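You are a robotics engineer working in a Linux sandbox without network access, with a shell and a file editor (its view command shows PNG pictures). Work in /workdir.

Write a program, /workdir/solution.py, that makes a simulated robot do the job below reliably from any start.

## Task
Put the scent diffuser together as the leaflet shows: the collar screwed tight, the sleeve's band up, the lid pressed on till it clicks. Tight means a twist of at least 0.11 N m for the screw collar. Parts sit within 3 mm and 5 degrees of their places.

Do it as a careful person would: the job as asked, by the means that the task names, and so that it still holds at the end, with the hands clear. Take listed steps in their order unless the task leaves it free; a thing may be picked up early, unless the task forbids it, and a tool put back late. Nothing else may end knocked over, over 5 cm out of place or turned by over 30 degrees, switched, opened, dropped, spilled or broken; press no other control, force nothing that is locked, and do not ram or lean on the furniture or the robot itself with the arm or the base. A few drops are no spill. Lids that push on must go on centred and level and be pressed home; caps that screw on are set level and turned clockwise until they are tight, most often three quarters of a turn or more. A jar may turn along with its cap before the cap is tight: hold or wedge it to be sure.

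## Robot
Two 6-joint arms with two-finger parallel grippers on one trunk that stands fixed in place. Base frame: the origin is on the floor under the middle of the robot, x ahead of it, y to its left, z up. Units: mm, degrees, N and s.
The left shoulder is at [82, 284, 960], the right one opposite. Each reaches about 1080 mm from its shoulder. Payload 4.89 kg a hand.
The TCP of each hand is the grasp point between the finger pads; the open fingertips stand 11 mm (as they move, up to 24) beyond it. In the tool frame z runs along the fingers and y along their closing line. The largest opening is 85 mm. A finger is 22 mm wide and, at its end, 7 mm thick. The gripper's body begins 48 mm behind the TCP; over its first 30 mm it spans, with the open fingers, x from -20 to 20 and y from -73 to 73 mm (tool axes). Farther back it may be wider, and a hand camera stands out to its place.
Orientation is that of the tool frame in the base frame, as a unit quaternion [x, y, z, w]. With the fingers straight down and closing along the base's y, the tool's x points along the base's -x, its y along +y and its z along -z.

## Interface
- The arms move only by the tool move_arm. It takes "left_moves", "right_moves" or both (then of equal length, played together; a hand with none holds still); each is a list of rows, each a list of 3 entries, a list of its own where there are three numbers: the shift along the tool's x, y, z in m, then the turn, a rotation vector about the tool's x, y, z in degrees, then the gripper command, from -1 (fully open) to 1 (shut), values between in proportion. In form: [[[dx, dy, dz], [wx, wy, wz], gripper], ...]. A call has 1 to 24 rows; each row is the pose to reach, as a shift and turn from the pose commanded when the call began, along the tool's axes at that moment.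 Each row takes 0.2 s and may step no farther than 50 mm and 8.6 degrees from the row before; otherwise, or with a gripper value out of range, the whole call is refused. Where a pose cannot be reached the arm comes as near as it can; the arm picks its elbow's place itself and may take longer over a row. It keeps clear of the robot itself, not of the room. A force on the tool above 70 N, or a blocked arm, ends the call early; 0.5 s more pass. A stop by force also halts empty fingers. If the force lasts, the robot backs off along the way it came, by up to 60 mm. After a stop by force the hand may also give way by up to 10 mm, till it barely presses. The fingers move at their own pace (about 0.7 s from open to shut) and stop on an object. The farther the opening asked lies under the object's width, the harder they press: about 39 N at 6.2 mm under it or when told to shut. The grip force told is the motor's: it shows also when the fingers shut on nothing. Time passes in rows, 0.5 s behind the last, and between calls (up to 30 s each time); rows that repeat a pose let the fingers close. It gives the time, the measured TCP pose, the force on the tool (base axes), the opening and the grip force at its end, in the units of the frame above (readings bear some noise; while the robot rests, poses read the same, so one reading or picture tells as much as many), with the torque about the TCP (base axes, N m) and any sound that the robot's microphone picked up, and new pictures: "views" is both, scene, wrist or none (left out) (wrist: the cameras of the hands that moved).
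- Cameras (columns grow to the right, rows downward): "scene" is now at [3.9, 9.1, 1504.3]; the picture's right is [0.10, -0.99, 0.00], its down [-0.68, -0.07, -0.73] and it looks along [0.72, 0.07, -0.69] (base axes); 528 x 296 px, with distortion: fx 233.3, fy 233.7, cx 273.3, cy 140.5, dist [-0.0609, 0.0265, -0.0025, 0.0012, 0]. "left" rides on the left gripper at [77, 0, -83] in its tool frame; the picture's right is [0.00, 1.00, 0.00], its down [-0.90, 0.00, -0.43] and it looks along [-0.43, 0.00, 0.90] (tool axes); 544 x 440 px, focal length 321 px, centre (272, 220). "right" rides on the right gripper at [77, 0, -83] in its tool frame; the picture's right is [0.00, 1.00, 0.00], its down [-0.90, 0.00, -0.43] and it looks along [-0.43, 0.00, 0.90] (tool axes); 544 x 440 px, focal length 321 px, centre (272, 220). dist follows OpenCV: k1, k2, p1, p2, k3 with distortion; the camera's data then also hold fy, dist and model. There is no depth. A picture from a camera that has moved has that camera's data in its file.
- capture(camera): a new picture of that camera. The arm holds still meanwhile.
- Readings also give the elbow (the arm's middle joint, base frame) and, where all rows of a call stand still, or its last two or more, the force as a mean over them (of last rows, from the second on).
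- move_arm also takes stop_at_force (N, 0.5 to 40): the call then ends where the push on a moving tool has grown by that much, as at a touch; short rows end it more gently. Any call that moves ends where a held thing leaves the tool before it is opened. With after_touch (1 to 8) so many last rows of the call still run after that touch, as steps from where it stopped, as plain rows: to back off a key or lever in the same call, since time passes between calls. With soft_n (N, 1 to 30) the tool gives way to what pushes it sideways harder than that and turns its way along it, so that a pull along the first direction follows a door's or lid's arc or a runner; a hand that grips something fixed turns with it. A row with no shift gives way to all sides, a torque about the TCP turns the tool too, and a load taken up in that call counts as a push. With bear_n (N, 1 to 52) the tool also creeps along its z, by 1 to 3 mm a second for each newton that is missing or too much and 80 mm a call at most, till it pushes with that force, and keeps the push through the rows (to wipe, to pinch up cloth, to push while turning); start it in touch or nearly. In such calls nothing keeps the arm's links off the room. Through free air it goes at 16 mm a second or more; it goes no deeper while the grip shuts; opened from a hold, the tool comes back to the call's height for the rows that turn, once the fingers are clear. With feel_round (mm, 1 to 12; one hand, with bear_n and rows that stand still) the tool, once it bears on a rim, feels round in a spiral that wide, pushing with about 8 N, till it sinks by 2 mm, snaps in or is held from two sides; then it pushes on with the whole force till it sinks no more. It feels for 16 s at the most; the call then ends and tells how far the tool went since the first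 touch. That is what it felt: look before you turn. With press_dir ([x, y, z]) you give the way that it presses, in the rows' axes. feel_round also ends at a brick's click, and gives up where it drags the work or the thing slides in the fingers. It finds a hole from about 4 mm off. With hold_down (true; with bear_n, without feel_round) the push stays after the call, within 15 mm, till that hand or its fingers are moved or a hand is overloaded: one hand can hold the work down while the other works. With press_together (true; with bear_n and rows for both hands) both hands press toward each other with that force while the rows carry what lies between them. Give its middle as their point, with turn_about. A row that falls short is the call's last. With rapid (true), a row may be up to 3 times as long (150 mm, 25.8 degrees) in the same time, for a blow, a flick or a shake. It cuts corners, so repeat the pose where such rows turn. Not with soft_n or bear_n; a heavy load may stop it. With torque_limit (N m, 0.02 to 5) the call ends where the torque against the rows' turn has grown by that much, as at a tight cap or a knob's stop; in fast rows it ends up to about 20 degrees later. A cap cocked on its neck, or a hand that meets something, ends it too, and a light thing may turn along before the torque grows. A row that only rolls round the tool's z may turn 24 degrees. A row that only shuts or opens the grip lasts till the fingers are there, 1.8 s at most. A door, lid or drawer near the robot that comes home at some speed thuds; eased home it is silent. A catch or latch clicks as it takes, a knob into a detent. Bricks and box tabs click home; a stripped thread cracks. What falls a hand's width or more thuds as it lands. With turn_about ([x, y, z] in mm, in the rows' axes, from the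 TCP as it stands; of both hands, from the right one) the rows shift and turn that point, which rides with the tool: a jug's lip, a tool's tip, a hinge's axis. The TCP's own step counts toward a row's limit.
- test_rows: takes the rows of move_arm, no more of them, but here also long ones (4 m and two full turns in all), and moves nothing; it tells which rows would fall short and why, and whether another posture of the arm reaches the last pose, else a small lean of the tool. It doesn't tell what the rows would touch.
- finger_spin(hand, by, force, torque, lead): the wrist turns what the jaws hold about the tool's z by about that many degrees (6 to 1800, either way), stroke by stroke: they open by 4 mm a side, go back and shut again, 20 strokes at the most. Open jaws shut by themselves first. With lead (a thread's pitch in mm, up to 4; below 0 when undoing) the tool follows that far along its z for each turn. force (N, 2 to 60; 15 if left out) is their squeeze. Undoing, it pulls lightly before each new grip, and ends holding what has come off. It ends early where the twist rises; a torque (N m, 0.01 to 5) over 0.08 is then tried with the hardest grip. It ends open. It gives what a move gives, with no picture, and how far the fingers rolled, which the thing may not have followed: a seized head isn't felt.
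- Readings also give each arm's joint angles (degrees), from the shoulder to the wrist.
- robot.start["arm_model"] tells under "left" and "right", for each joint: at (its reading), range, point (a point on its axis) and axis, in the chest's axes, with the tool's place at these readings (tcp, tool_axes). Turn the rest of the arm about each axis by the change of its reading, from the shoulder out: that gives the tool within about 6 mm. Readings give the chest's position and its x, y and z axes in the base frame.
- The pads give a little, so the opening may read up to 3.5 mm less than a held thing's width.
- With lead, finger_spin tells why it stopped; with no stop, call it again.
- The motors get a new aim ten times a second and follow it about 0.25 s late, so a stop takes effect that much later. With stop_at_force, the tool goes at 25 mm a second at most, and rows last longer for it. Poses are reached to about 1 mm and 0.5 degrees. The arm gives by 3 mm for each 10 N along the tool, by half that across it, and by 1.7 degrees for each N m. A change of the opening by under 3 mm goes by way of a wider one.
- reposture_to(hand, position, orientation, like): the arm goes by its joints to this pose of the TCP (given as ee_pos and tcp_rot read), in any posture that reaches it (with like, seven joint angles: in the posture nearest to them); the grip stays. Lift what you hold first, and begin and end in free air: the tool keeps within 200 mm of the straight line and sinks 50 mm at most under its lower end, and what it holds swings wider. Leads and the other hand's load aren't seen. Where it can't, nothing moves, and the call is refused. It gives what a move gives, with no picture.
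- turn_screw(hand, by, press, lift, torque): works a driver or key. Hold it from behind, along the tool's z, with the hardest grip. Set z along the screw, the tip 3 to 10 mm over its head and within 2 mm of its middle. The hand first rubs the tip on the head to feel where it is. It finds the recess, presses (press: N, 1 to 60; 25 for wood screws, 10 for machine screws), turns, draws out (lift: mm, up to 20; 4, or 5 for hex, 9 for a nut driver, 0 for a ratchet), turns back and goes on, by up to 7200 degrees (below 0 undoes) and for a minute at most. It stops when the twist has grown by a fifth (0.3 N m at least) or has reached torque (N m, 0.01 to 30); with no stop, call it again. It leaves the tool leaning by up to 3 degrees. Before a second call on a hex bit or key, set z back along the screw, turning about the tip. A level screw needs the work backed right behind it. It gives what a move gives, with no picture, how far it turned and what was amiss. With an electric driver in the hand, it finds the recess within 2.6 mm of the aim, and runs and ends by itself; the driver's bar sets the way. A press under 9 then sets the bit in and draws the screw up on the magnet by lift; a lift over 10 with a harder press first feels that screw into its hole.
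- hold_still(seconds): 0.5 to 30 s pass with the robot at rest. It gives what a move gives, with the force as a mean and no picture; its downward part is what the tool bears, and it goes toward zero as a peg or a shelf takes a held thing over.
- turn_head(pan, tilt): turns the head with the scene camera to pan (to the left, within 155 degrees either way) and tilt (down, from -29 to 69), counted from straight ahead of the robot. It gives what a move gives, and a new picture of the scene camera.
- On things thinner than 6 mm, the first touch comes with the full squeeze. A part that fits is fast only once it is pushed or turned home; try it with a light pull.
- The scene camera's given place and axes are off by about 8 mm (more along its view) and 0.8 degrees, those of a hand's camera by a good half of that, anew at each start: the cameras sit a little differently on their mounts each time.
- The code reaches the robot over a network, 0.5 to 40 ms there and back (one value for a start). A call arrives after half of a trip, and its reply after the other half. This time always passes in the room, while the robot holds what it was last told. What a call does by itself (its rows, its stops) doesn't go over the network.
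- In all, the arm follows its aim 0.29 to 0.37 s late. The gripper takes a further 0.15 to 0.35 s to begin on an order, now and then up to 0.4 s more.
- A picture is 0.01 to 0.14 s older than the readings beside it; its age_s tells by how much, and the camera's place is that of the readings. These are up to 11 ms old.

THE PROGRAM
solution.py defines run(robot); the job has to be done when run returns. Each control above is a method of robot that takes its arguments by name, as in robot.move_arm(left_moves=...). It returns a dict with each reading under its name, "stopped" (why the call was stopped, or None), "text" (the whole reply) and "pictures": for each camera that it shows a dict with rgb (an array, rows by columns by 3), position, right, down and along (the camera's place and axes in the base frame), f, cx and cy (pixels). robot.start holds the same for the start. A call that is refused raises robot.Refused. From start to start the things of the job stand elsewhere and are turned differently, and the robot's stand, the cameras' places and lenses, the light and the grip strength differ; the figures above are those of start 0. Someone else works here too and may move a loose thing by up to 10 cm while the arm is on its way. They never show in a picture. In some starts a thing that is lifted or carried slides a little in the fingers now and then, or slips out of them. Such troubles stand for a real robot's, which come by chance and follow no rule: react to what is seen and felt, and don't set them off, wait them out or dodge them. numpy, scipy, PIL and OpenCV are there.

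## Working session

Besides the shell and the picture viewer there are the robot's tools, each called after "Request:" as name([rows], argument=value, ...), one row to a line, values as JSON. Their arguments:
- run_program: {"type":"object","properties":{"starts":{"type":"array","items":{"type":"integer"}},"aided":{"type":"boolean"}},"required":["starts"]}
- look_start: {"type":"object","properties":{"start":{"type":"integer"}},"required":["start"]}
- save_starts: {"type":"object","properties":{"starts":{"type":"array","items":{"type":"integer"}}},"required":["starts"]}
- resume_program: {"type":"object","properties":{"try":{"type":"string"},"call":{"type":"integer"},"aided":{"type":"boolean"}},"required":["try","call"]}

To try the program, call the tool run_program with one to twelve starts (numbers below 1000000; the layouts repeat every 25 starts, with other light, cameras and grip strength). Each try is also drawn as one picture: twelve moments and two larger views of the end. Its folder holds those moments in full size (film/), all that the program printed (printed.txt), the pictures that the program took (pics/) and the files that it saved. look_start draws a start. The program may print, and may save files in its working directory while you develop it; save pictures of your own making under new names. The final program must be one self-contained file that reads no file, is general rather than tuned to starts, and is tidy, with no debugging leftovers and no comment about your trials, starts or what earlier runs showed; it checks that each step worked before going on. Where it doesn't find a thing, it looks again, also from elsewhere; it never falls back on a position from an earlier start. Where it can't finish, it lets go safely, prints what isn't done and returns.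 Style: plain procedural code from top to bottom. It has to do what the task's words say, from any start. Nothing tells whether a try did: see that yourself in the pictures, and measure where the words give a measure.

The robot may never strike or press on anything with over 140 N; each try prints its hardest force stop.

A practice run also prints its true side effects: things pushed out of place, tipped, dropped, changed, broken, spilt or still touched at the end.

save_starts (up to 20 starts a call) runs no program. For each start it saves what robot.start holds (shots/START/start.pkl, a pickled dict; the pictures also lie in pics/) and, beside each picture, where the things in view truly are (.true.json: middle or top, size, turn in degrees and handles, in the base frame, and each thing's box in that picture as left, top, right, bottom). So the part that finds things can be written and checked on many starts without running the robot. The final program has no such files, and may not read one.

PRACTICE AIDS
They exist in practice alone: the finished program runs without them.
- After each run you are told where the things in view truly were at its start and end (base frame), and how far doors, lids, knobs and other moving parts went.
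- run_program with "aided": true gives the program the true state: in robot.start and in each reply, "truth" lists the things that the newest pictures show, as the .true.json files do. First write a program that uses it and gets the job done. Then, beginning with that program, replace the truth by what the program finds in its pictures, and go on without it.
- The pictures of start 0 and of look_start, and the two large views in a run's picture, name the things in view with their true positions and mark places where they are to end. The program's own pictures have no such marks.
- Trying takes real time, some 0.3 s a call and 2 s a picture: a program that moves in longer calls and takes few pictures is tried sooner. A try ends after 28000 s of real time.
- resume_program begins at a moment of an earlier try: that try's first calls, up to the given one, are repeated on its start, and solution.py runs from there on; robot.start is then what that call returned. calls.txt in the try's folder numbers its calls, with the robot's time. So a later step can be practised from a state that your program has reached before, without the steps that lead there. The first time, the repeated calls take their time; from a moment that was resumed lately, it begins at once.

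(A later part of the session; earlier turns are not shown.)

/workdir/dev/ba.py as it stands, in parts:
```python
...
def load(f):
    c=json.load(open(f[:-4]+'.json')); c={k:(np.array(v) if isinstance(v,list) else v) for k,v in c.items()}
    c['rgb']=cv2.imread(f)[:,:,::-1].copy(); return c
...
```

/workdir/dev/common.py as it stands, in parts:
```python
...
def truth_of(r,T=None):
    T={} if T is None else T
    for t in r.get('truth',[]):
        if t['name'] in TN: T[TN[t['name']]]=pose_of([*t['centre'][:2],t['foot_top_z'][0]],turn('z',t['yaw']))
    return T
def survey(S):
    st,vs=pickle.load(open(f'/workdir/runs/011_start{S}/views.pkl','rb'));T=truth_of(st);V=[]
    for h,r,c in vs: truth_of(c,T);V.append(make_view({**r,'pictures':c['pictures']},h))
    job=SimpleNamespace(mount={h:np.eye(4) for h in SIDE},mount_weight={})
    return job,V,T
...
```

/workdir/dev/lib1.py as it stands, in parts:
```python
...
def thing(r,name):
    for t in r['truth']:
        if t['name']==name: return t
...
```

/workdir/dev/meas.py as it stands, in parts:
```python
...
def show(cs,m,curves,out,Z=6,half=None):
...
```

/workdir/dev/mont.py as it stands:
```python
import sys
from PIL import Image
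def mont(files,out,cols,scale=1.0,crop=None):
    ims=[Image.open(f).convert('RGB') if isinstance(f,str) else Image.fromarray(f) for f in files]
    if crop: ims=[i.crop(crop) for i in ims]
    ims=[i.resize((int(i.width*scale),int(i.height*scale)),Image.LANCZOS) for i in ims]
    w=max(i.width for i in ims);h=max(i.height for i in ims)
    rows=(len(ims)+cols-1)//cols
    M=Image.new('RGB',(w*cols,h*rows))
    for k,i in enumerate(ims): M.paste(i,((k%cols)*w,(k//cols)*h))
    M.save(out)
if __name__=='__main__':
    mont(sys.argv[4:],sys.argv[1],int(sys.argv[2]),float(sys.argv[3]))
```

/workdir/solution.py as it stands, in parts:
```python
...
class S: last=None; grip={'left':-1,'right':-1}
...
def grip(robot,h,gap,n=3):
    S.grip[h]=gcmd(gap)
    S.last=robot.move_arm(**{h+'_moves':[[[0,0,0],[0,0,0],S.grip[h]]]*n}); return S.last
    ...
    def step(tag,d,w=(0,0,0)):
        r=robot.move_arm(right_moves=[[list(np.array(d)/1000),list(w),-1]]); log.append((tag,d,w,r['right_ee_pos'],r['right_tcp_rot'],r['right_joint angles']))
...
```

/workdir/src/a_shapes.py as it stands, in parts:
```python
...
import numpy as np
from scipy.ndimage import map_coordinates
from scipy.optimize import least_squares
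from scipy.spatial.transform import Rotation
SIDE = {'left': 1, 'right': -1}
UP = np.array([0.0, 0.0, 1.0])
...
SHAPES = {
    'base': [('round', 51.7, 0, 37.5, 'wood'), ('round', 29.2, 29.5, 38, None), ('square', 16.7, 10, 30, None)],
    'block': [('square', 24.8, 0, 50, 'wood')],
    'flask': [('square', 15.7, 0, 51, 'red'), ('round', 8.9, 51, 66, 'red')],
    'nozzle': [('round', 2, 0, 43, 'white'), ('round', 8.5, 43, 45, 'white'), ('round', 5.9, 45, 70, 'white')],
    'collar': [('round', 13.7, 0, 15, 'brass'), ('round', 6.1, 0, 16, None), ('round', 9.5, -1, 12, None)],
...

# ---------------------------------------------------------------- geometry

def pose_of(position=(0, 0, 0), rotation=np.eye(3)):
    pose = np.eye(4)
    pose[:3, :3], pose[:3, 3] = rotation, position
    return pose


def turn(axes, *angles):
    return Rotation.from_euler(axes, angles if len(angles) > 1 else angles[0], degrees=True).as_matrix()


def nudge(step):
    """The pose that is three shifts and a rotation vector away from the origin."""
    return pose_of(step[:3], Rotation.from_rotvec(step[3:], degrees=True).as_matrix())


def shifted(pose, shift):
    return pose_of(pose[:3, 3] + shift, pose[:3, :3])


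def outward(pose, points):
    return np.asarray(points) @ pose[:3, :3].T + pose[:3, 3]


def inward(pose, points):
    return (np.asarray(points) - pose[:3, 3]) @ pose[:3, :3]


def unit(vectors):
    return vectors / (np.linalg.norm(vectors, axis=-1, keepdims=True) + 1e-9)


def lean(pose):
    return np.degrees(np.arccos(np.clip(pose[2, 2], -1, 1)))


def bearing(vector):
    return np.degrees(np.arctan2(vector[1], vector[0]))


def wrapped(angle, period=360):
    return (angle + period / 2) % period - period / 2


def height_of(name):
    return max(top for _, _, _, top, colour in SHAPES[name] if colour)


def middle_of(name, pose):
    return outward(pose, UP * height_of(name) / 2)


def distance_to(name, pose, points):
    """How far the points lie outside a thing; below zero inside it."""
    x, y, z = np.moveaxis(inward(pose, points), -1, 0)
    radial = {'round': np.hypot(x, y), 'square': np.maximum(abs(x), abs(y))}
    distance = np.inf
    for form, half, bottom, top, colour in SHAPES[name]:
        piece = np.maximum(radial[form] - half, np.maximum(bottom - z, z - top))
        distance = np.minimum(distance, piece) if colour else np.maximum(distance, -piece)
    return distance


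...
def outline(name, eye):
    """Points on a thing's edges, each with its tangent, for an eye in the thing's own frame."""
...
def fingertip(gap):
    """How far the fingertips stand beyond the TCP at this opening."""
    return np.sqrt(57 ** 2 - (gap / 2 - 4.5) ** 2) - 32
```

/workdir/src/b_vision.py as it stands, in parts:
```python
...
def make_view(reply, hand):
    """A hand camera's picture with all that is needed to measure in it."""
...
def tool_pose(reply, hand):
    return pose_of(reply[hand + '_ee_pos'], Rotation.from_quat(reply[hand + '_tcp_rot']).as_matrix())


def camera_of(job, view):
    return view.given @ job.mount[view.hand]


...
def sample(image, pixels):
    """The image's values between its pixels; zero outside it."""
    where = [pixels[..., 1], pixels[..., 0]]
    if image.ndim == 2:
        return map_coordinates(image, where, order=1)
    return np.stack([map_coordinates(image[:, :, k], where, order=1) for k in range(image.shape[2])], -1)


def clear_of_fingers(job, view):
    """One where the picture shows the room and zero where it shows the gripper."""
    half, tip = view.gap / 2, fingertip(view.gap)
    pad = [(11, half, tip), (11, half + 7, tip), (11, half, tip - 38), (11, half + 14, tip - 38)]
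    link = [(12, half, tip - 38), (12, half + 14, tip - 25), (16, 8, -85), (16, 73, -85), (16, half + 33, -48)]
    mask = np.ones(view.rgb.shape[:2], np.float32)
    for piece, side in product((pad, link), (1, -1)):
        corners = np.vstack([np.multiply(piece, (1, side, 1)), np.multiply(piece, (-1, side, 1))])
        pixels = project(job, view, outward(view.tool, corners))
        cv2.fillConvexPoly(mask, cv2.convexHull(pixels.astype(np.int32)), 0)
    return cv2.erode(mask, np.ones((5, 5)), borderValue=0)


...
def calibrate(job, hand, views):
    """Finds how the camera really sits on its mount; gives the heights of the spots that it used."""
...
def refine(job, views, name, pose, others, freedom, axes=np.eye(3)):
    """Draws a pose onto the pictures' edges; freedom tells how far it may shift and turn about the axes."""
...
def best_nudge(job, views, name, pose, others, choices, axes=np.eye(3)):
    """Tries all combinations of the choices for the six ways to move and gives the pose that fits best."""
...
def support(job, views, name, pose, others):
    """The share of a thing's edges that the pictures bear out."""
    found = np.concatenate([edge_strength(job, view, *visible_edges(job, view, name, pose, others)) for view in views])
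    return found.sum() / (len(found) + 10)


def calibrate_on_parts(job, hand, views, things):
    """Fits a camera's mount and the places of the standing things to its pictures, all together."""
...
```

View /workdir/dev/m.png

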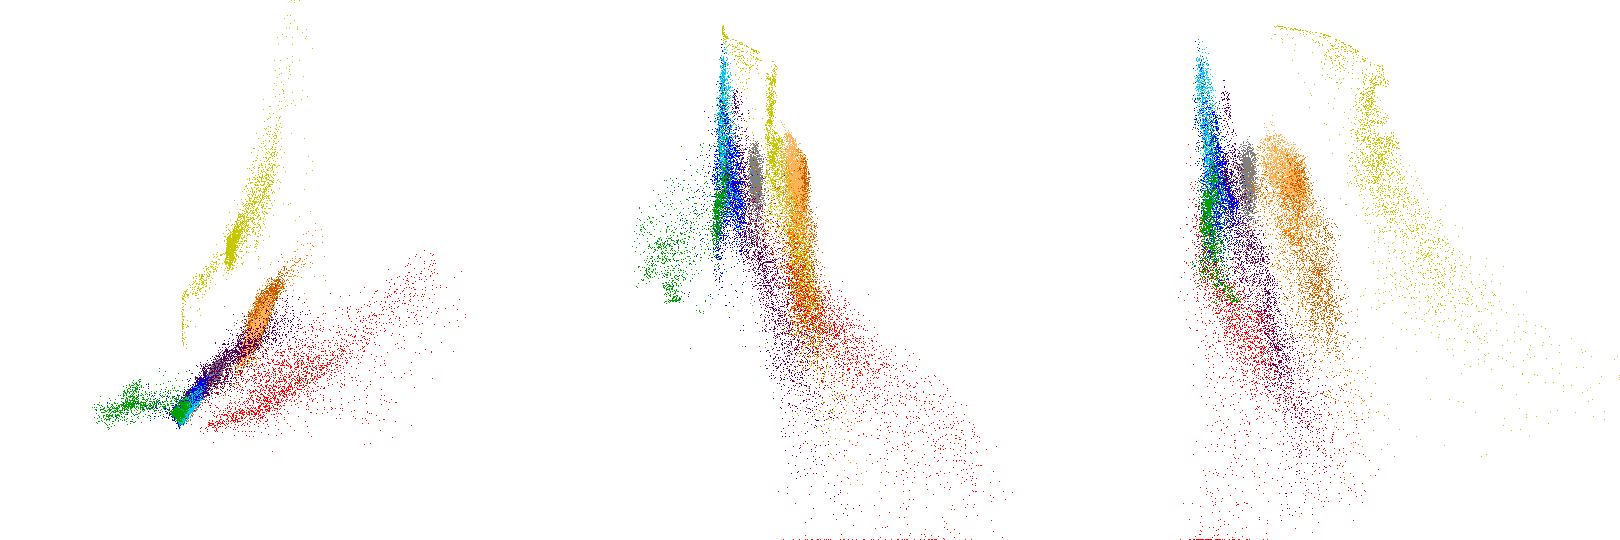

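```bash
cd /workdir; cat > src/c_find.py <<'E'


# ---------------------------------------------------------------- finding things

# Colours as ranges of log(red / green), log(green / blue), their difference and log(brightness),
# each counted from the table's own.
COLOURS = {
    'table': [(-0.045, 0.045), (-0.06, 0.06), (-1, 1), (-1.0, 0.5)],
    'wood': [(0.055, 0.24), (0.02, 0.38), (-0.16, 0.07), (-1.3, 0.5)],
    'red': [(0.0, 1.5), (-0.3, 0.6), (0.08, 1.5), (-3, -0.25)],
    'brass': [(-0.15, 0.3), (0.15, 1.5), (-1.5, -0.19), (-1.6, 1.5)],
    'white': [(-0.16, -0.035), (-0.2, -0.04), (-0.06, 0.1), (-0.8, 1.5)],
    'teal': [(-0.5, -0.13), (-0.2, 0), (-0.4, -0.04), (-1.2, 0.6)],
}
# The leans at which each thing can rest on the table.
LEANS = {'base': [0], 'block': [0], 'flask': [0, 90], 'nozzle': [0, 95], 'collar': [0, 90, 180],
         'sleeve': [0, 90, 180], 'lid': [0, 90, 155, 180]}
NOZZLE_IN_BLOCK = 7  # height of the nozzle's foot over the table
CELL, CELLS, LEVELS = 4, 240, 32  # the grid in which things are sought


def tints(view):
    logs = np.log(cv2.GaussianBlur(view.rgb.astype(np.float32), (0, 0), 1) + 8)
    red, blue = logs[..., 0] - logs[..., 1], logs[..., 1] - logs[..., 2]
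    return np.dstack([red, blue, red - blue, logs.mean(2)])


def table_tint(views):
    """The commonest warm colour in these pictures, which is the table's."""
    pixels = np.vstack([tints(view)[::3, ::3].reshape(-1, 4) for view in views])
    pixels = pixels[(pixels[:, 0] + pixels[:, 1] > 0.15) & (pixels[:, 3] > 3.6)]
    counts, reds, blues = np.histogram2d(pixels[:, 0], pixels[:, 1], 60, [(-0.15, 0.45), (-0.1, 0.5)])
    i, j = np.unravel_index(cv2.GaussianBlur(counts, (0, 0), 2).argmax(), counts.shape)
    return np.median(pixels[np.hypot(pixels[:, 0] - reds[i], pixels[:, 1] - blues[j]) < 0.05], 0)


def colour_mask(job, view, colour):
    low, high = np.transpose(COLOURS[colour])
    tint = tints(view) - job.tint[view.hand]
    return ((tint > low) & (tint < high)).all(2).astype(np.float32)


def colour_votes(job, views, colour, levels):
    """For each cell of the grid: how many views show it in this colour, and how many show it at all."""
    votes = np.zeros((levels, CELLS, CELLS, 2), np.float32)
    for view in views:
        clear = clear_of_fingers(job, view)
        image = np.dstack([colour_mask(job, view, colour) * clear, clear])
        lens = np.array([[view.f, 0, view.centre[0]], [0, view.f, view.centre[1]], [0, 0, 1]])
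        matrix = lens @ np.linalg.inv(camera_of(job, view))[:3]
        for level in range(levels):
            plane = np.c_[matrix[:, :2] * CELL, matrix @ [*job.corner, job.table + level * CELL, 1]]
            ahead = plane[2, 0] * np.arange(CELLS) + plane[2, 1] * np.arange(CELLS)[:, None] + plane[2, 2] > 1
            votes[level] += ahead[..., None] * cv2.warpPerspective(
                image, plane, (CELLS, CELLS), flags=cv2.INTER_LINEAR | cv2.WARP_INVERSE_MAP)
    return votes[..., 0], votes[..., 1]


def resting(name, tilt, heading):
    """The pose in which a thing rests at this lean with its middle over the origin."""
    pose = pose_of(rotation=turn('yz', tilt, heading))
    lowest = outward(pose, outline(name, UP)[:, :3])[:, 2].min() if tilt else -NOZZLE_IN_BLOCK * (name == 'nozzle')
    return shifted(pose, [*-middle_of(name, pose)[:2], -lowest])


def stencil(name, pose):
    """Grid cells within a thing, and cells in a shell around it."""
    cells = np.mgrid[-17:18, -17:18, 0:LEVELS].reshape(3, -1).T
    x, y, z = inward(pose, cells * CELL).T
    gap = np.min([np.maximum(np.hypot(x, y) - half * (1.2 if form == 'square' else 1), np.maximum(bottom - z, z - top))
                  for form, half, bottom, top, colour in SHAPES[name] if colour and half > 3], 0)
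    return [group[::len(group) // 80 + 1] for group in (cells[gap < -1], cells[(gap > 7) & (gap < 13)])]


def proposals(job, views, name, tilts):
    """Resting poses of a thing that fit the colours in the views, each with a score, the best first."""
    shown, seen = colour_votes(job, views, SHAPES[name][0][4], LEVELS)
    share = np.pad(shown / (seen + 0.5), [(0, 0), (17, 17), (17, 17)])
    found = []
    for tilt in tilts:
        poses = [resting(name, tilt, heading) for heading in (range(0, 360, 20) if tilt % 180 else [0])]
        scores = []
        for pose in poses:
            inside, around = (np.mean([share[k, 17 + j:17 + j + CELLS, 17 + i:17 + i + CELLS] for i, j, k in cells], 0)
                              for cells in stencil(name, pose))
            scores.append(inside - around)
        scores = np.array(scores)
        for _ in range(3):
            k, j, i = np.unravel_index(scores.argmax(), scores.shape)
            pose = shifted(poses[k], [*(job.corner + CELL * np.array([i, j])), job.table])
            found.append((scores[k, j, i], pose))
            if tilt == 90:
                found.append((scores[k, j, i], shifted(poses[(k + 9) % 18], (pose - poses[k])[:3, 3])))
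            scores[:, max(j - 8, 0):j + 9, max(i - 8, 0):i + 9] = -1
    return sorted(found, key=lambda entry: -entry[0])


def settle_on_edges(job, views, name, pose, others, play):
    """The pose within this play of a resting thing that fits the pictures best."""
    shifts = np.arange(-play, play + 0.1, 1.5)
    lying = 5 < lean(pose) < 175
    square = any(form == 'square' for form, *_ in SHAPES[name])
    for heading in ((-45, -30, -15, 0, 15, 30) if square and not lying and play > 5 else ()):
        pass
    turns = np.arange(-45, 45, 6) if square and not lying else np.arange(-12, 13, 4) if lying else [0]
    pose = max((best_nudge(job, views, name, spun(name, pose, angle), others, [shifts, shifts, [0], [0], [0], [0]])
                for angle in turns), key=lambda tried: support(job, views, name, tried, others))
    return refine(job, views, name, pose, others, [5, 5, 2, 3 * lying, 3 * lying, 10])


def spun(name, pose, angle):
    """The pose turned about the vertical through the thing's middle."""
    pivot = pose_of(middle_of(name, pose))
    return pivot @ pose_of(rotation=turn('z', angle)) @ np.linalg.inv(pivot) @ pose
E
cat > dev/d7.py <<'E'
exec(open('dev/common.py').read())
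for S in (0,14,18,23):
    job,V,T=survey(S);job.tint={};job.table=740;job.corner=np.mean([P[:2,3] for P in T.values()],0)-480
    for h in SIDE:
        W=[v for v in V if v.hand==h];calibrate(job,h,W);job.tint[h]=table_tint(W)
    print(S,job.tint)
    for W in (V,V[:5],V[5:]):
      t0=time.time();out=[]
      for n in sorted(T):
        pr=proposals(job,W,n,[0])
        out.append('%s '%n[:2]+' '.join('%.2f%s'%(s,'*' if np.linalg.norm((P-T[n])[:2,3])<7 else '') for s,P in pr[:2]))
      print('  ',' | '.join(out),round(time.time()-t0))
    if S==14: mont([(np.dstack([colour_mask(job,v,a)+.5*colour_mask(job,v,b) for a,b in(('wood','brass'),('brass','table'),('white','teal'))]).clip(0,1)*255*(1-colour_mask(job,v,'red')[...,None])+colour_mask(job,v,'red')[...,None]*[255,0,255]).astype(np.uint8)[::-1,::-1] for v in (V[1],V[3],V[7])]+[v.rgb[::-1,::-1] for v in (V[1],V[3],V[7])],'dev/m.png',3)
E
python3 dev/d7.py
```

```text
0 {'left': array([ 0.11,  0.19, -0.08,  4.66], dtype=float32), 'right': array([ 0.08,  0.19, -0.1 ,  4.68], dtype=float32)}
   ba 0.51* 0.44 | bl 0.66 0.50* | co 0.77* 0.00 | fl 0.46 0.11 | li 0.69* 0.48 | no 0.76* 0.48 | sl 0.44 0.31 3
   ba 0.48* 0.42 | bl 0.58 0.49 | co 0.75* 0.00 | fl 0.49 0.09 | li 0.68* 0.48 | no 0.69* 0.53 | sl 0.42 0.30 2
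   ba 0.48* 0.44 | bl 0.70 0.49* | co 0.71* 0.01 | fl 0.45 0.25 | li 0.65* 0.44 | no 0.75* 0.57 | sl 0.43* 0.32 2
14 {'left': array([ 0.13,  0.24, -0.11,  4.6 ], dtype=float32), 'right': array([ 0.12,  0.24, -0.12,  4.65], dtype=float32)}
   ba 0.52* 0.42 | bl 0.62 0.51* | co 0.77* 0.00 | fl 0.46 0.30 | li 0.70* 0.48 | no 0.79* 0.59 | sl 0.38 0.31 3
   ba 0.49* 0.39 | bl 0.52 0.49* | co 0.74* 0.00 | fl 0.50 0.32 | li 0.66* 0.50 | no 0.74* 0.59 | sl 0.37 0.31 2
   ba 0.51* 0.43 | bl 0.66 0.49* | co 0.75* 0.00 | fl 0.45 0.30 | li 0.67* 0.42 | no 0.76* 0.56 | sl 0.37 0.34* 2
18 {'left': array([ 0.06,  0.17, -0.12,  4.38], dtype=float32), 'right': array([ 0.07,  0.18, -0.1 ,  4.4 ], dtype=float32)}
   ba 0.51* 0.47 | bl 0.66 0.48* | co 0.77* 0.00 | fl 0.47* 0.29 | li 0.68* 0.44 | no 0.76* 0.51 | sl 0.43* 0.35 3
   ba 0.49 0.46 | bl 0.67 0.47 | co 0.70* 0.00 | fl 0.52 0.32 | li 0.65* 0.42 | no 0.75* 0.52 | sl 0.44* 0.36 2
   ba 0.50* 0.43 | bl 0.59 0.49 | co 0.77* 0.00 | fl 0.44 0.29 | li 0.65* 0.47 | no 0.70* 0.48 | sl 0.42* 0.37 2
23 {'left': array([ 0.11,  0.22, -0.12,  4.69], dtype=float32), 'right': array([ 0.17,  0.28, -0.11,  4.65], dtype=float32)}
   ba 0.52* 0.44 | bl 0.67 0.49* | co 0.76* 0.06 | fl 0.44 0.15 | li 0.69* 0.40 | no 0.75* 0.49 | sl 0.45 0.36 3
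   ba 0.54* 0.41 | bl 0.67 0.42 | co 0.76* 0.00 | fl 0.45 0.17 | li 0.67* 0.52 | no 0.68* 0.50 | sl 0.43 0.36 2
   ba 0.47* 0.44 | bl 0.63 0.49* | co 0.72* 0.08 | fl 0.43 0.27 | li 0.64* 0.45 | no 0.69* 0.49 | sl 0.47 0.31 2
```

View /workdir/dev/m.png

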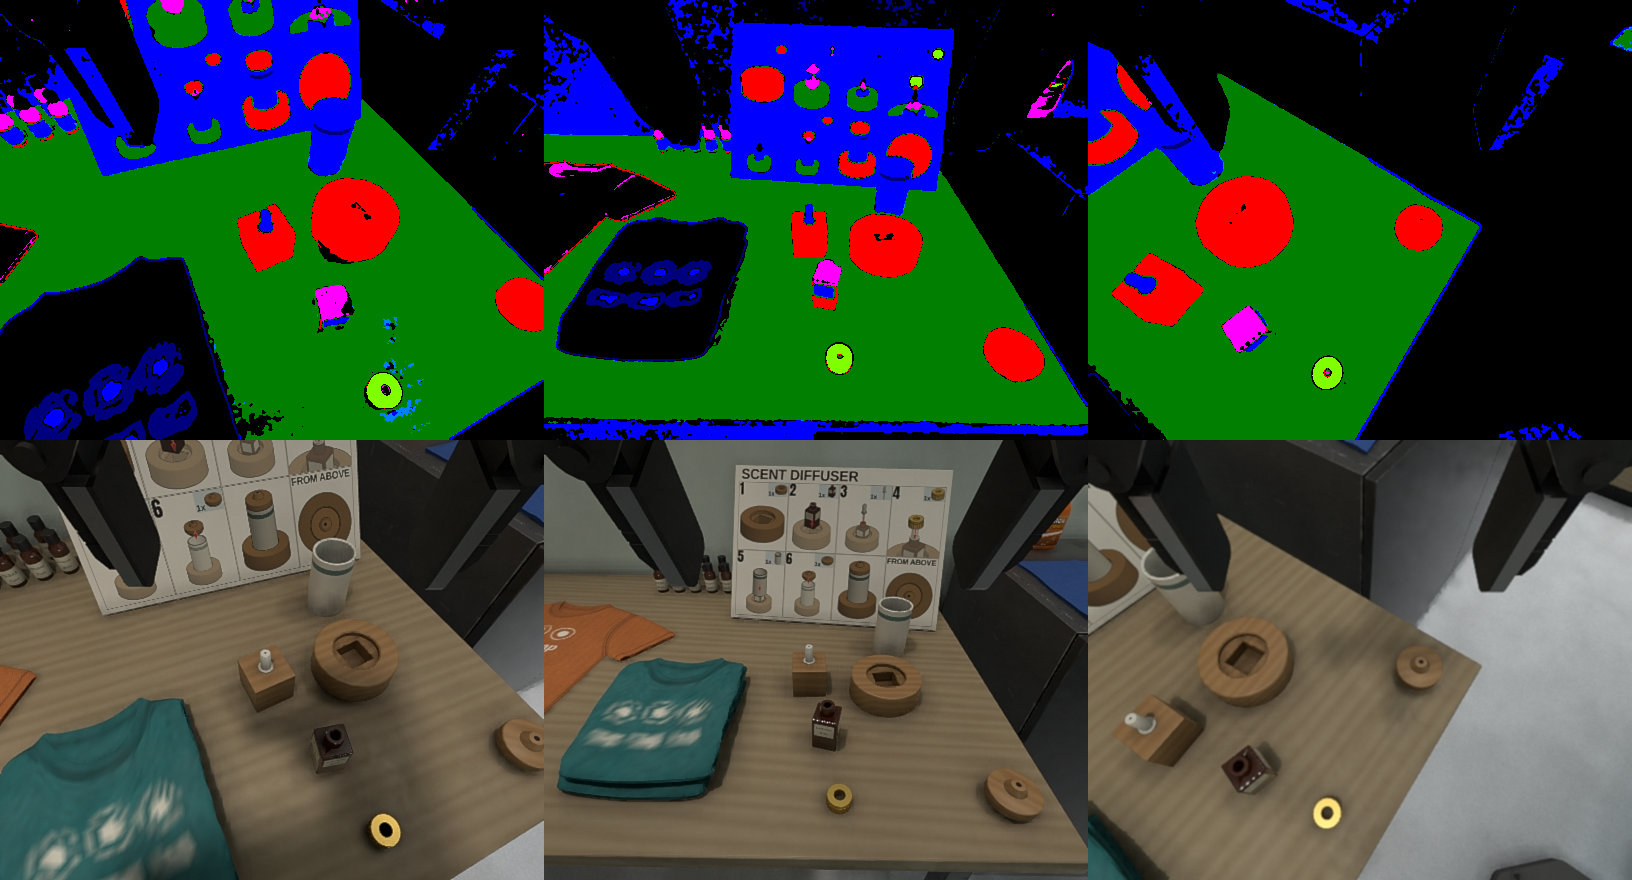

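```bash
cd /workdir; python3 - <<'E'
s=open('/workdir/src/a_shapes.py').read()
s=s.replace("""'flask': [('square', 15.7, 0, 51, 'red'), ('round', 8.9, 51, 66, 'red')],""","""'flask': [('round', 8.9, 51, 66, 'red'), ('square', 15.7, 44, 51, 'red'), ('square', 15.7, 0, 44, 'glass')],""")
s=s.replace("from scipy.ndimage import map_coordinates\n","")
s=s.replace('''def distance_to''','''def spun(name, pose, angle):
    """The pose turned about the vertical through the thing's middle."""
    pivot = pose_of(middle_of(name, pose))
    return pivot @ pose_of(rotation=turn('z', angle)) @ np.linalg.inv(pivot) @ pose


def distance_to''')
open('/workdir/src/a_shapes.py','w').write(s)
s=open('/workdir/src/b_vision.py').read()
a=s.index('    where = [pixels');b=s.index('def clear_of')
s=s[:a]+'''    shape = pixels.shape[:-1] + image.shape[2:]
    if not pixels.size:
        return np.zeros(shape)
    where = pixels.reshape(len(pixels), -1, 2).astype(np.float32)
    return cv2.remap(image, where, None, cv2.INTER_LINEAR).reshape(shape)


'''+s[b:]
open('/workdir/src/b_vision.py','w').write(s)
s=open('/workdir/src/c_find.py').read()
a=s.index('def stencil');b=s.index('def proposals')
s=s[:a]+'''def stencil(name, pose):
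    """Grid cells within the pieces that have a thing's main colour, and cells in a shell around the thing."""
    cells = np.mgrid[-17:18, -17:18, 0:LEVELS].reshape(3, -1).T
    x, y, z = inward(pose, cells * CELL).T
    inside, gap = False, np.inf
    for form, half, bottom, top, colour in SHAPES[name]:
        if colour and half > 3:
            beyond = np.maximum(np.hypot(x, y) - half, np.maximum(bottom - z, z - top))
            inside |= (beyond < -1) & (colour == SHAPES[name][0][4])
            gap = np.minimum(gap, beyond - 0.2 * half * (form == 'square'))
    order = np.random.default_rng(0).permutation
    return order(cells[inside])[:100], order(cells[(gap > 5) & (gap < 11)])[:150]


'''+s[b:]
s=s.replace("np.pad(shown / (seen + 0.5), [","np.pad((shown / (seen + 0.3)) ** 3, [")
a=s.index('def settle_on_edges')
s=s[:a]+'''def fit_resting(job, views, name, pose, others, play):
    """The pose within this play of a resting thing that fits the pictures best."""
    shifts = np.arange(-play, play + 0.1, 1.5)
    lying = 5 < lean(pose) < 175
    square = any(form == 'square' for form, *_ in SHAPES[name])
    angles = (-12, -6, 0, 6, 12) if lying else range(-45, 45, 9) if square and play > 6 else [0]
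    tried = [best_nudge(job, views, name, spun(name, pose, angle), others, [shifts, shifts, [0], [0], [0], [0]])
             for angle in angles]
    pose = max(tried, key=lambda one: support(job, views, name, one, others))
    return refine(job, views, name, pose, others, [5, 5, 2, 3 * lying, 3 * lying, 10])


def search(job, views, name, others, tilts):
    """Where a thing rests on the table according to these views, or None."""
    ranked = []
    for score, pose in proposals(job, views, name, tilts)[:8]:
        taken = any(np.linalg.norm(middle_of(other, where) - middle_of(name, pose)) < 25 + 20 * (other == 'base')
                    for other, where in others.items() if {name, other} != {'block', 'nozzle'})
        if score > 0.1 and not taken:
            pose = fit_resting(job, views, name, pose, others, 9)
            ranked.append((support(job, views, name, pose, others), score, pose))
    return ranked
'''
open('/workdir/src/c_find.py','w').write(s)
E
cat > dev/d7.py <<'E'
exec(open('dev/common.py').read())
for S in (0,14,18,23):
    job,V,T=survey(S);job.tint={};job.table=740;job.corner=np.mean([P[:2,3] for P in T.values()],0)-480
    for h in SIDE:
        W=[v for v in V if v.hand==h];calibrate(job,h,W);job.tint[h]=table_tint(W)
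    for W in (V[:5],V[5:]):
      t0=time.time();out=[];O={}
      for n in ('base','block','sleeve','flask','collar','lid','nozzle'):
        pr=sorted(search(job,W,n,O,[0]),key=lambda e:-e[0]-e[1]/2);O[n]=pr[0][2]
        out.append('%s '%n[:2]+' '.join('%.2f/%.2f%s'%(e,s,'*' if np.linalg.norm((P-T[n])[:2,3])<4 and (n not in('base','flask','block') or abs(wrapped(bearing(P[:,0])-bearing(T[n][:,0]),90))<3) else '') for e,s,P in pr[:2]))
      print(S,' | '.join(out),round(time.time()-t0))
E
python3 dev/d7.py
```

```text
0 ba 0.80/0.39* 0.27/0.21 | bl 0.70/0.55* 0.26/0.66 | sl 0.79/0.45* 0.32/0.28 | fl 0.82/0.72* 0.52/0.15 | co 0.90/0.68* | li 0.76/0.66* 0.48/0.42 | no 0.79/0.57* 0.23/0.42 7
0 ba 0.81/0.41* 0.48/0.24 | bl 0.80/0.51* 0.46/0.47 | sl 0.89/0.48* 0.39/0.30 | fl 0.85/0.67* 0.47/0.37 | co 0.89/0.63* | li 0.80/0.65* 0.49/0.42 | no 0.76/0.66* 0.50/0.42 7
14 ba 0.83/0.41* 0.22/0.26 | bl 0.49/0.56 0.32/0.61 | sl 0.80/0.40* 0.37/0.29 | fl 0.82/0.73* 0.59/0.40 | co 0.92/0.69* | li 0.73/0.61* 0.48/0.38 | no 0.87/0.63* 0.34/0.43 6
14 ba 0.80/0.46* 0.33/0.27 | bl 0.66/0.48* 0.28/0.69 | sl 0.80/0.39* 0.26/0.25 | fl 0.80/0.71* 0.57/0.34 | co 0.90/0.70* | li 0.76/0.68* 0.39/0.34 | no 0.77/0.74* 0.35/0.45 6
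18 ba 0.82/0.41* 0.22/0.30 | bl 0.60/0.52* 0.29/0.68 | sl 0.91/0.48* 0.37/0.29 | fl 0.86/0.72* 0.57/0.35 | co 0.88/0.61* | li 0.78/0.67* 0.51/0.41 | no 0.84/0.69* 0.49/0.44 7
18 ba 0.77/0.40* 0.43/0.27 | bl 0.55/0.52* 0.41/0.50 | sl 0.92/0.40* 0.33/0.29 | fl 0.83/0.68* 0.51/0.32 | co 0.84/0.71* | li 0.67/0.63* 0.46/0.44 | no 0.78/0.57* 0.37/0.51 7
23 ba 0.86/0.41* 0.25/0.26 | bl 0.31/0.71 | sl 0.86/0.49* 0.40/0.27 | fl 0.85/0.70* 0.49/0.41 | co 0.86/0.69* | li 0.43/0.45 | no 0.58/0.49* 0.26/0.47 6
23 ba 0.85/0.30* 0.42/0.30 | bl 0.73/0.45* 0.49/0.43 | sl 0.88/0.46* 0.27/0.28 | fl 0.86/0.74* 0.44/0.22 | co 0.90/0.66* | li 0.81/0.63* 0.54/0.40 | no 0.78/0.57* 0.37/0.44 7
```

```bash
cd /workdir; python3 - <<'E'
s=open('/workdir/src/c_find.py').read()
s=s.replace("def proposals(job, views, name, tilts):","def proposals(job, views, name, others, tilts):")
s=s.replace("""    found = []
    for tilt in tilts:""","""    vacant = np.ones((CELLS, CELLS), bool)
    for other, pose in others.items():
        if {name, other} != {'block', 'nozzle'}:
            reach = 55 if other == 'base' else 22
            vacant &= np.linalg.norm(grid_points(job) - middle_of(other, pose)[:2], axis=2) > reach
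    found = []
    for tilt in tilts:""")
s=s.replace("scores = np.array(scores)\n","scores = np.array(scores) * vacant\n")
s=s.replace('''def resting(''','''def grid_points(job):
    return job.corner + CELL * np.dstack(np.meshgrid(np.arange(CELLS), np.arange(CELLS)))


def map_table(job, views):
    """Notes for each cell how far it lies from anything that is neither bare table nor a known thing."""
    shown, seen = (votes[0] for votes in colour_votes(job, views, 'table', 1))
    bare = (shown > 0.9) & (shown > 0.3 * seen)
    points = np.dstack([grid_points(job), np.full((CELLS, CELLS), job.table + 3)])
    for name, pose in job.things.items():
        bare |= distance_to(name, pose, points) < 22
    bare = cv2.morphologyEx(bare.astype(np.uint8), cv2.MORPH_CLOSE, np.ones((5, 5)))
    job.room = CELL * cv2.distanceTransform(bare, cv2.DIST_L2, 5)


def room_at(job, points):
    i, j = np.moveaxis(np.clip((points[..., :2] - job.corner) / CELL + 0.5, 0, CELLS - 1).astype(int), -1, 0)
    return job.room[j, i]


def resting(''')
a=s.index('def search')
s=s[:a]+'''def search(job, views, name, tilts):
    """Where a thing rests on the table according to these views, or None."""
    others = without(job.things, name)
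    best, best_merit = None, 0
    for score, pose in proposals(job, views, name, others, tilts)[:8]:
        if score > 0.15:
            pose = fit_resting(job, views, name, pose, others, 9)
            share = support(job, views, name, pose, others)
            if share > SURE and share + score / 3 > best_merit:
                best, best_merit = pose, share + score / 3
    return best
'''
s=s.replace("CELL, CELLS, LEVELS","SURE = 0.56  # the share of its edges that must show for a thing to count as seen\nCELL, CELLS, LEVELS",1)
open('/workdir/src/c_find.py','w').write(s)
s=open('/workdir/src/a_shapes.py').read()
s=s.replace('''def height_of''','''def without(things, *names):
    return {name: pose for name, pose in things.items() if name not in names}


def height_of''')
s=s.replace('''def shifted(pose, shift):
    return pose_of(pose[:3, 3] + shift, pose[:3, :3])
''','''def step_of(pose):
    return np.r_[pose[:3, 3], Rotation.from_matrix(pose[:3, :3]).as_rotvec(degrees=True)]


def shifted(poses, shift):
    poses = np.array(poses)
    poses[..., :3, 3] += shift
    return poses
''')
s=s.replace('''def outward(pose, points):
    return np.asarray(points) @ pose[:3, :3].T + pose[:3, 3]
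''','''def outward(pose, points):
    return np.asarray(points) @ pose[:3, :3].T + pose[:3, 3]
''')
s=s.replace('''

# ---------------------------------------------------------------- geometry''','''
ORDER = ['flask', 'nozzle', 'collar', 'sleeve', 'lid']
WIDTH = {'flask': 32, 'nozzle': 12, 'collar': 27.5, 'sleeve': 55.7, 'lid': 55}  # where the fingers hold it
FINGER_FLOOR = {'flask': 31, 'nozzle': 48, 'collar': 2.5, 'sleeve': 66, 'lid': 9}  # the fingers stay above this
SEAT = {'flask': 10, 'nozzle': 33, 'collar': 73, 'sleeve': 30, 'lid': 119}  # its foot over the base's, when set on
HOME = {**SEAT, 'collar': 67, 'lid': 118}  # the same, when screwed or pressed home
MOUTH = {'flask': 20, 'nozzle': 43, 'collar': 18, 'sleeve': 8, 'lid': 6}  # how far over its seat the fit begins


class Setback(Exception):
    """A step did not work out and has to be begun again."""


# ---------------------------------------------------------------- geometry''')
open('/workdir/src/a_shapes.py','w').write(s)
E
cat > src/d_move.py <<'E'


# ---------------------------------------------------------------- reach and clearance

DOWN = np.diag([-1.0, 1.0, -1.0])
CAMERA_PLACE, CAMERA_SLANT = np.array([77, 0, -83]), 25.5
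UNKNOWN_HEIGHT = 125  # what is not bare table is taken to stand up to this high


def hand_axes(heading, tilt):
    """Fingers down and closing level, then tilted toward the heading; the camera is on the side behind."""
    return turn('yz', -tilt, heading) @ DOWN


def arm_strain(hand, poses):
    """For tool poses: how far the arm is stretched and how far its last joint is rolled."""
    x, z = poses[..., :3, 0], poses[..., :3, 2]
    wrist = poses[..., :3, 3] - 242 * z - [60, 420 * SIDE[hand], 960]
    radius = np.hypot(wrist[..., 0], wrist[..., 1])
    pan = np.arctan2(wrist[..., 1], wrist[..., 0]) + SIDE[hand] * np.arcsin(np.minimum(134 / radius, 1))
    ahead = np.stack([np.cos(pan), np.sin(pan), 0 * pan], -1)
    link = unit(np.cross(z, np.cross(UP, ahead)))
    forearm_end = wrist - 100 * link
    stretch = np.hypot((forearm_end * ahead).sum(-1), forearm_end[..., 2])
    return stretch, np.degrees(np.arctan2((x * np.cross(z, link)).sum(-1), -(x * link).sum(-1)))


def reachable(hand, poses):
    stretch, roll = arm_strain(hand, poses)
    return (stretch > 200) & (stretch < 808) & (abs(roll) < 168)


def hand_balls(gap):
    """The hand as balls in the tool frame: x, y, z, radius. The first twelve are the fingers' pads."""
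    half, tip = gap / 2, fingertip(gap)
    pads = [(8, half + 4, tip - 4, 4), (8, half + 5, tip - 15, 5), (7, half + 7, tip - 28, 7)]
    links = [(6, half + 12, tip - 42, 11), (6, half / 2 + 30, -50, 13), (0, 54, -70, 20), (0, 22, -70, 20)]
    paired = [(x * a, y * b, z, r) for x, y, z, r in pads + links for a in (1, -1) for b in (1, -1)]
    return np.array(paired + [(0, 0, -112, 40), (0, 0, -165, 42), (0, 0, -242, 60), (52, 0, -105, 22),
                              (80, 10, -93, 24), (80, -10, -93, 24)], float)


def load_balls(job, hand):
    """The hand as it is now, with what it holds."""
    balls = hand_balls(job.reply[hand + '_finger_gap'])
    if job.held is None:
        return balls
    points = outward(job.grasp, outline(job.held, UP)[::4, :3])
    return np.vstack([balls, np.c_[points, np.zeros(len(points))]])


def clearances(job, poses, balls, things):
    """For each tool pose: the room left to the things, and how deep the hand dips into unknown ground."""
    points = np.einsum('...ij,kj->...ki', poses[..., :3, :3], balls[:, :3]) + poses[..., None, :3, 3]
    over_table = points[..., 2] - balls[:, 3] - job.table
    room = np.full(over_table.shape, np.inf)
    for name, pose in things.items():
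        room = np.minimum(room, distance_to(name, pose, points) - balls[:, 3])
    dip = np.maximum(UNKNOWN_HEIGHT - over_table, 0) * (room_at(job, points) < balls[:, 3] + 4)
    return room.min(-1), over_table.min(-1), dip.max(-1)


def effort(job, hand, poses, gap, touched=(), back=70):
    """How awkward it is to bring the hand to each pose along its fingers; infinite where it cannot be done."""
    approach = np.stack([shifted(poses, -poses[:, :3, 2] * distance) for distance in np.linspace(0, back, 4)], 1)
    balls = hand_balls(gap)
    pad_room, pad_height, pad_dip = clearances(job, approach, balls[:12], without(job.things, *touched))
    room, height, dip = clearances(job, approach, balls[12:], job.things)
    room = np.minimum(np.minimum(pad_room + 3, room), height).min(1)
    stretch, roll = arm_strain(hand, poses)
    tilt = np.degrees(np.arccos(np.clip(-poses[:, 2, 2], -1, 1)))
    wrist_y = poses[:, 1, 3] - 242 * poses[:, 1, 2]
    cost = (tilt + abs(roll) / 10 + 2.5 * np.maximum(22 - room, 0) + np.maximum(dip, pad_dip).max(1) / 2
            + np.maximum(stretch - 780, 0) / 3 + np.maximum(abs(wrist_y) - 280, 0))
    return np.where(reachable(hand, approach).all(1) & (room > 5) & (pad_height[:, 0] > 0), cost, np.inf)


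def between(hand, start, end, shares):
    """Poses on the straight way from start to end, turning the way that the wrist's range allows."""
    first, last = (Rotation.from_matrix(pose[:3, :3] @ DOWN).as_euler('ZYX', degrees=True) for pose in (start, end))
    short = wrapped(last - first)
    for change in (short, short - [360 * np.sign(short[0]), 0, 0]):
        probe = line_of_poses(start, end, first, change, np.linspace(0, 1, 20))
        if abs(np.diff(arm_strain(hand, probe)[1])).max() < 180:
            break
    return line_of_poses(start, end, first, change, shares), np.linalg.norm(change)


def line_of_poses(start, end, angles, change, shares):
    poses = start + np.multiply.outer(shares, end - start)
    poses[:, :3, :3] = Rotation.from_euler('ZYX', angles + np.outer(shares, change), degrees=True).as_matrix() @ DOWN
    return poses


def route(job, hand, start, end, balls, things):
    """The corners of the lowest way from start to end that clears everything, or None."""
    for level in max(start[2, 3], end[2, 3]) + np.r_[-1000, 0:240:8]:
        corners = [shifted(pose, UP * max(level - pose[2, 3], 0)) for pose in (start, end)]
        poses, _ = between(hand, *corners, np.linspace(0, 1, 40))
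        room, height, dip = clearances(job, poses, balls, things)
        if min(room.min(), height.min()) > 12 and dip.max() < 65 and reachable(hand, poses[1:]).all():
            return corners + [end]
    return None


# ---------------------------------------------------------------- moving

def play(job, hand, poses, gap=None, **options):
    """One call of move_arm through these poses. It keeps track of the commanded pose and of the grip."""
    job.gap[hand] = job.gap[hand] if gap is None else gap
    steps = [step_of(np.linalg.inv(job.aim[hand]) @ pose) for pose in poses]
    rows = [[(step[:3] / 1000).tolist(), step[3:].tolist(), 1 - 2 * job.gap[hand] / 85] for step in steps]
    reply = job.reply = job.robot.move_arm(**{hand + '_moves': rows}, **options)
    job.sounds += str(reply.get('heard', ''))
    miss = step_of(np.linalg.inv(poses[-1]) @ tool_pose(reply, hand))
    astray = reply['stopped'] or 'bear_n' in options or np.linalg.norm(miss) > 2.5
    job.aim[hand] = poses[-1] @ nudge(miss if astray else miss / 2)
    if job.held and job.gap[hand] == 0 and reply[hand + '_finger_gap'] < WIDTH[job.held] - 6:
        raise Setback(f'the {job.held} is no longer between the fingers')
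    return reply


def here(job, hand):
    return tool_pose(job.reply, hand)


def glide(job, hand, end, gap=None, pace=42, **options):
    """A straight move through free air that starts and ends softly."""
    start = job.aim[hand]
    _, angle = between(hand, start, end, [1])
    rows = max(np.linalg.norm((end - start)[:3, 3]) / pace, angle / 8)
    calls = int(rows // 19) + 1
    count = int(np.ceil(rows / calls)) + (3 if rows > 0.3 else 0) + 1
    speeds = np.minimum(np.minimum(np.arange(1, count + 1), np.arange(count, 0, -1)), 3)
    for call in range(calls):
        poses, _ = between(hand, start, end, (call + np.cumsum(speeds) / speeds.sum()) / calls)
        if play(job, hand, poses, gap, **options)['stopped']:
            raise Setback('the arm was stopped on its way: ' + job.reply['stopped'])


def travel(job, hand, end, gap=None):
    """Takes the hand to a pose, over whatever stands between."""
    corners = route(job, hand, here(job, hand), end, load_balls(job, hand), without(job.things, job.held))
    if corners is None:
        raise Setback('there is no free way for the hand')
    for corner in corners:
        if np.linalg.norm(step_of(np.linalg.inv(here(job, hand)) @ corner)) > 2:
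            glide(job, hand, corner, gap, pace=25 if job.held else 42)


def align(job, hand, pose):
    """Corrects the hand's place till it is within a fraction of a millimetre, seen from above."""
    for _ in range(4):
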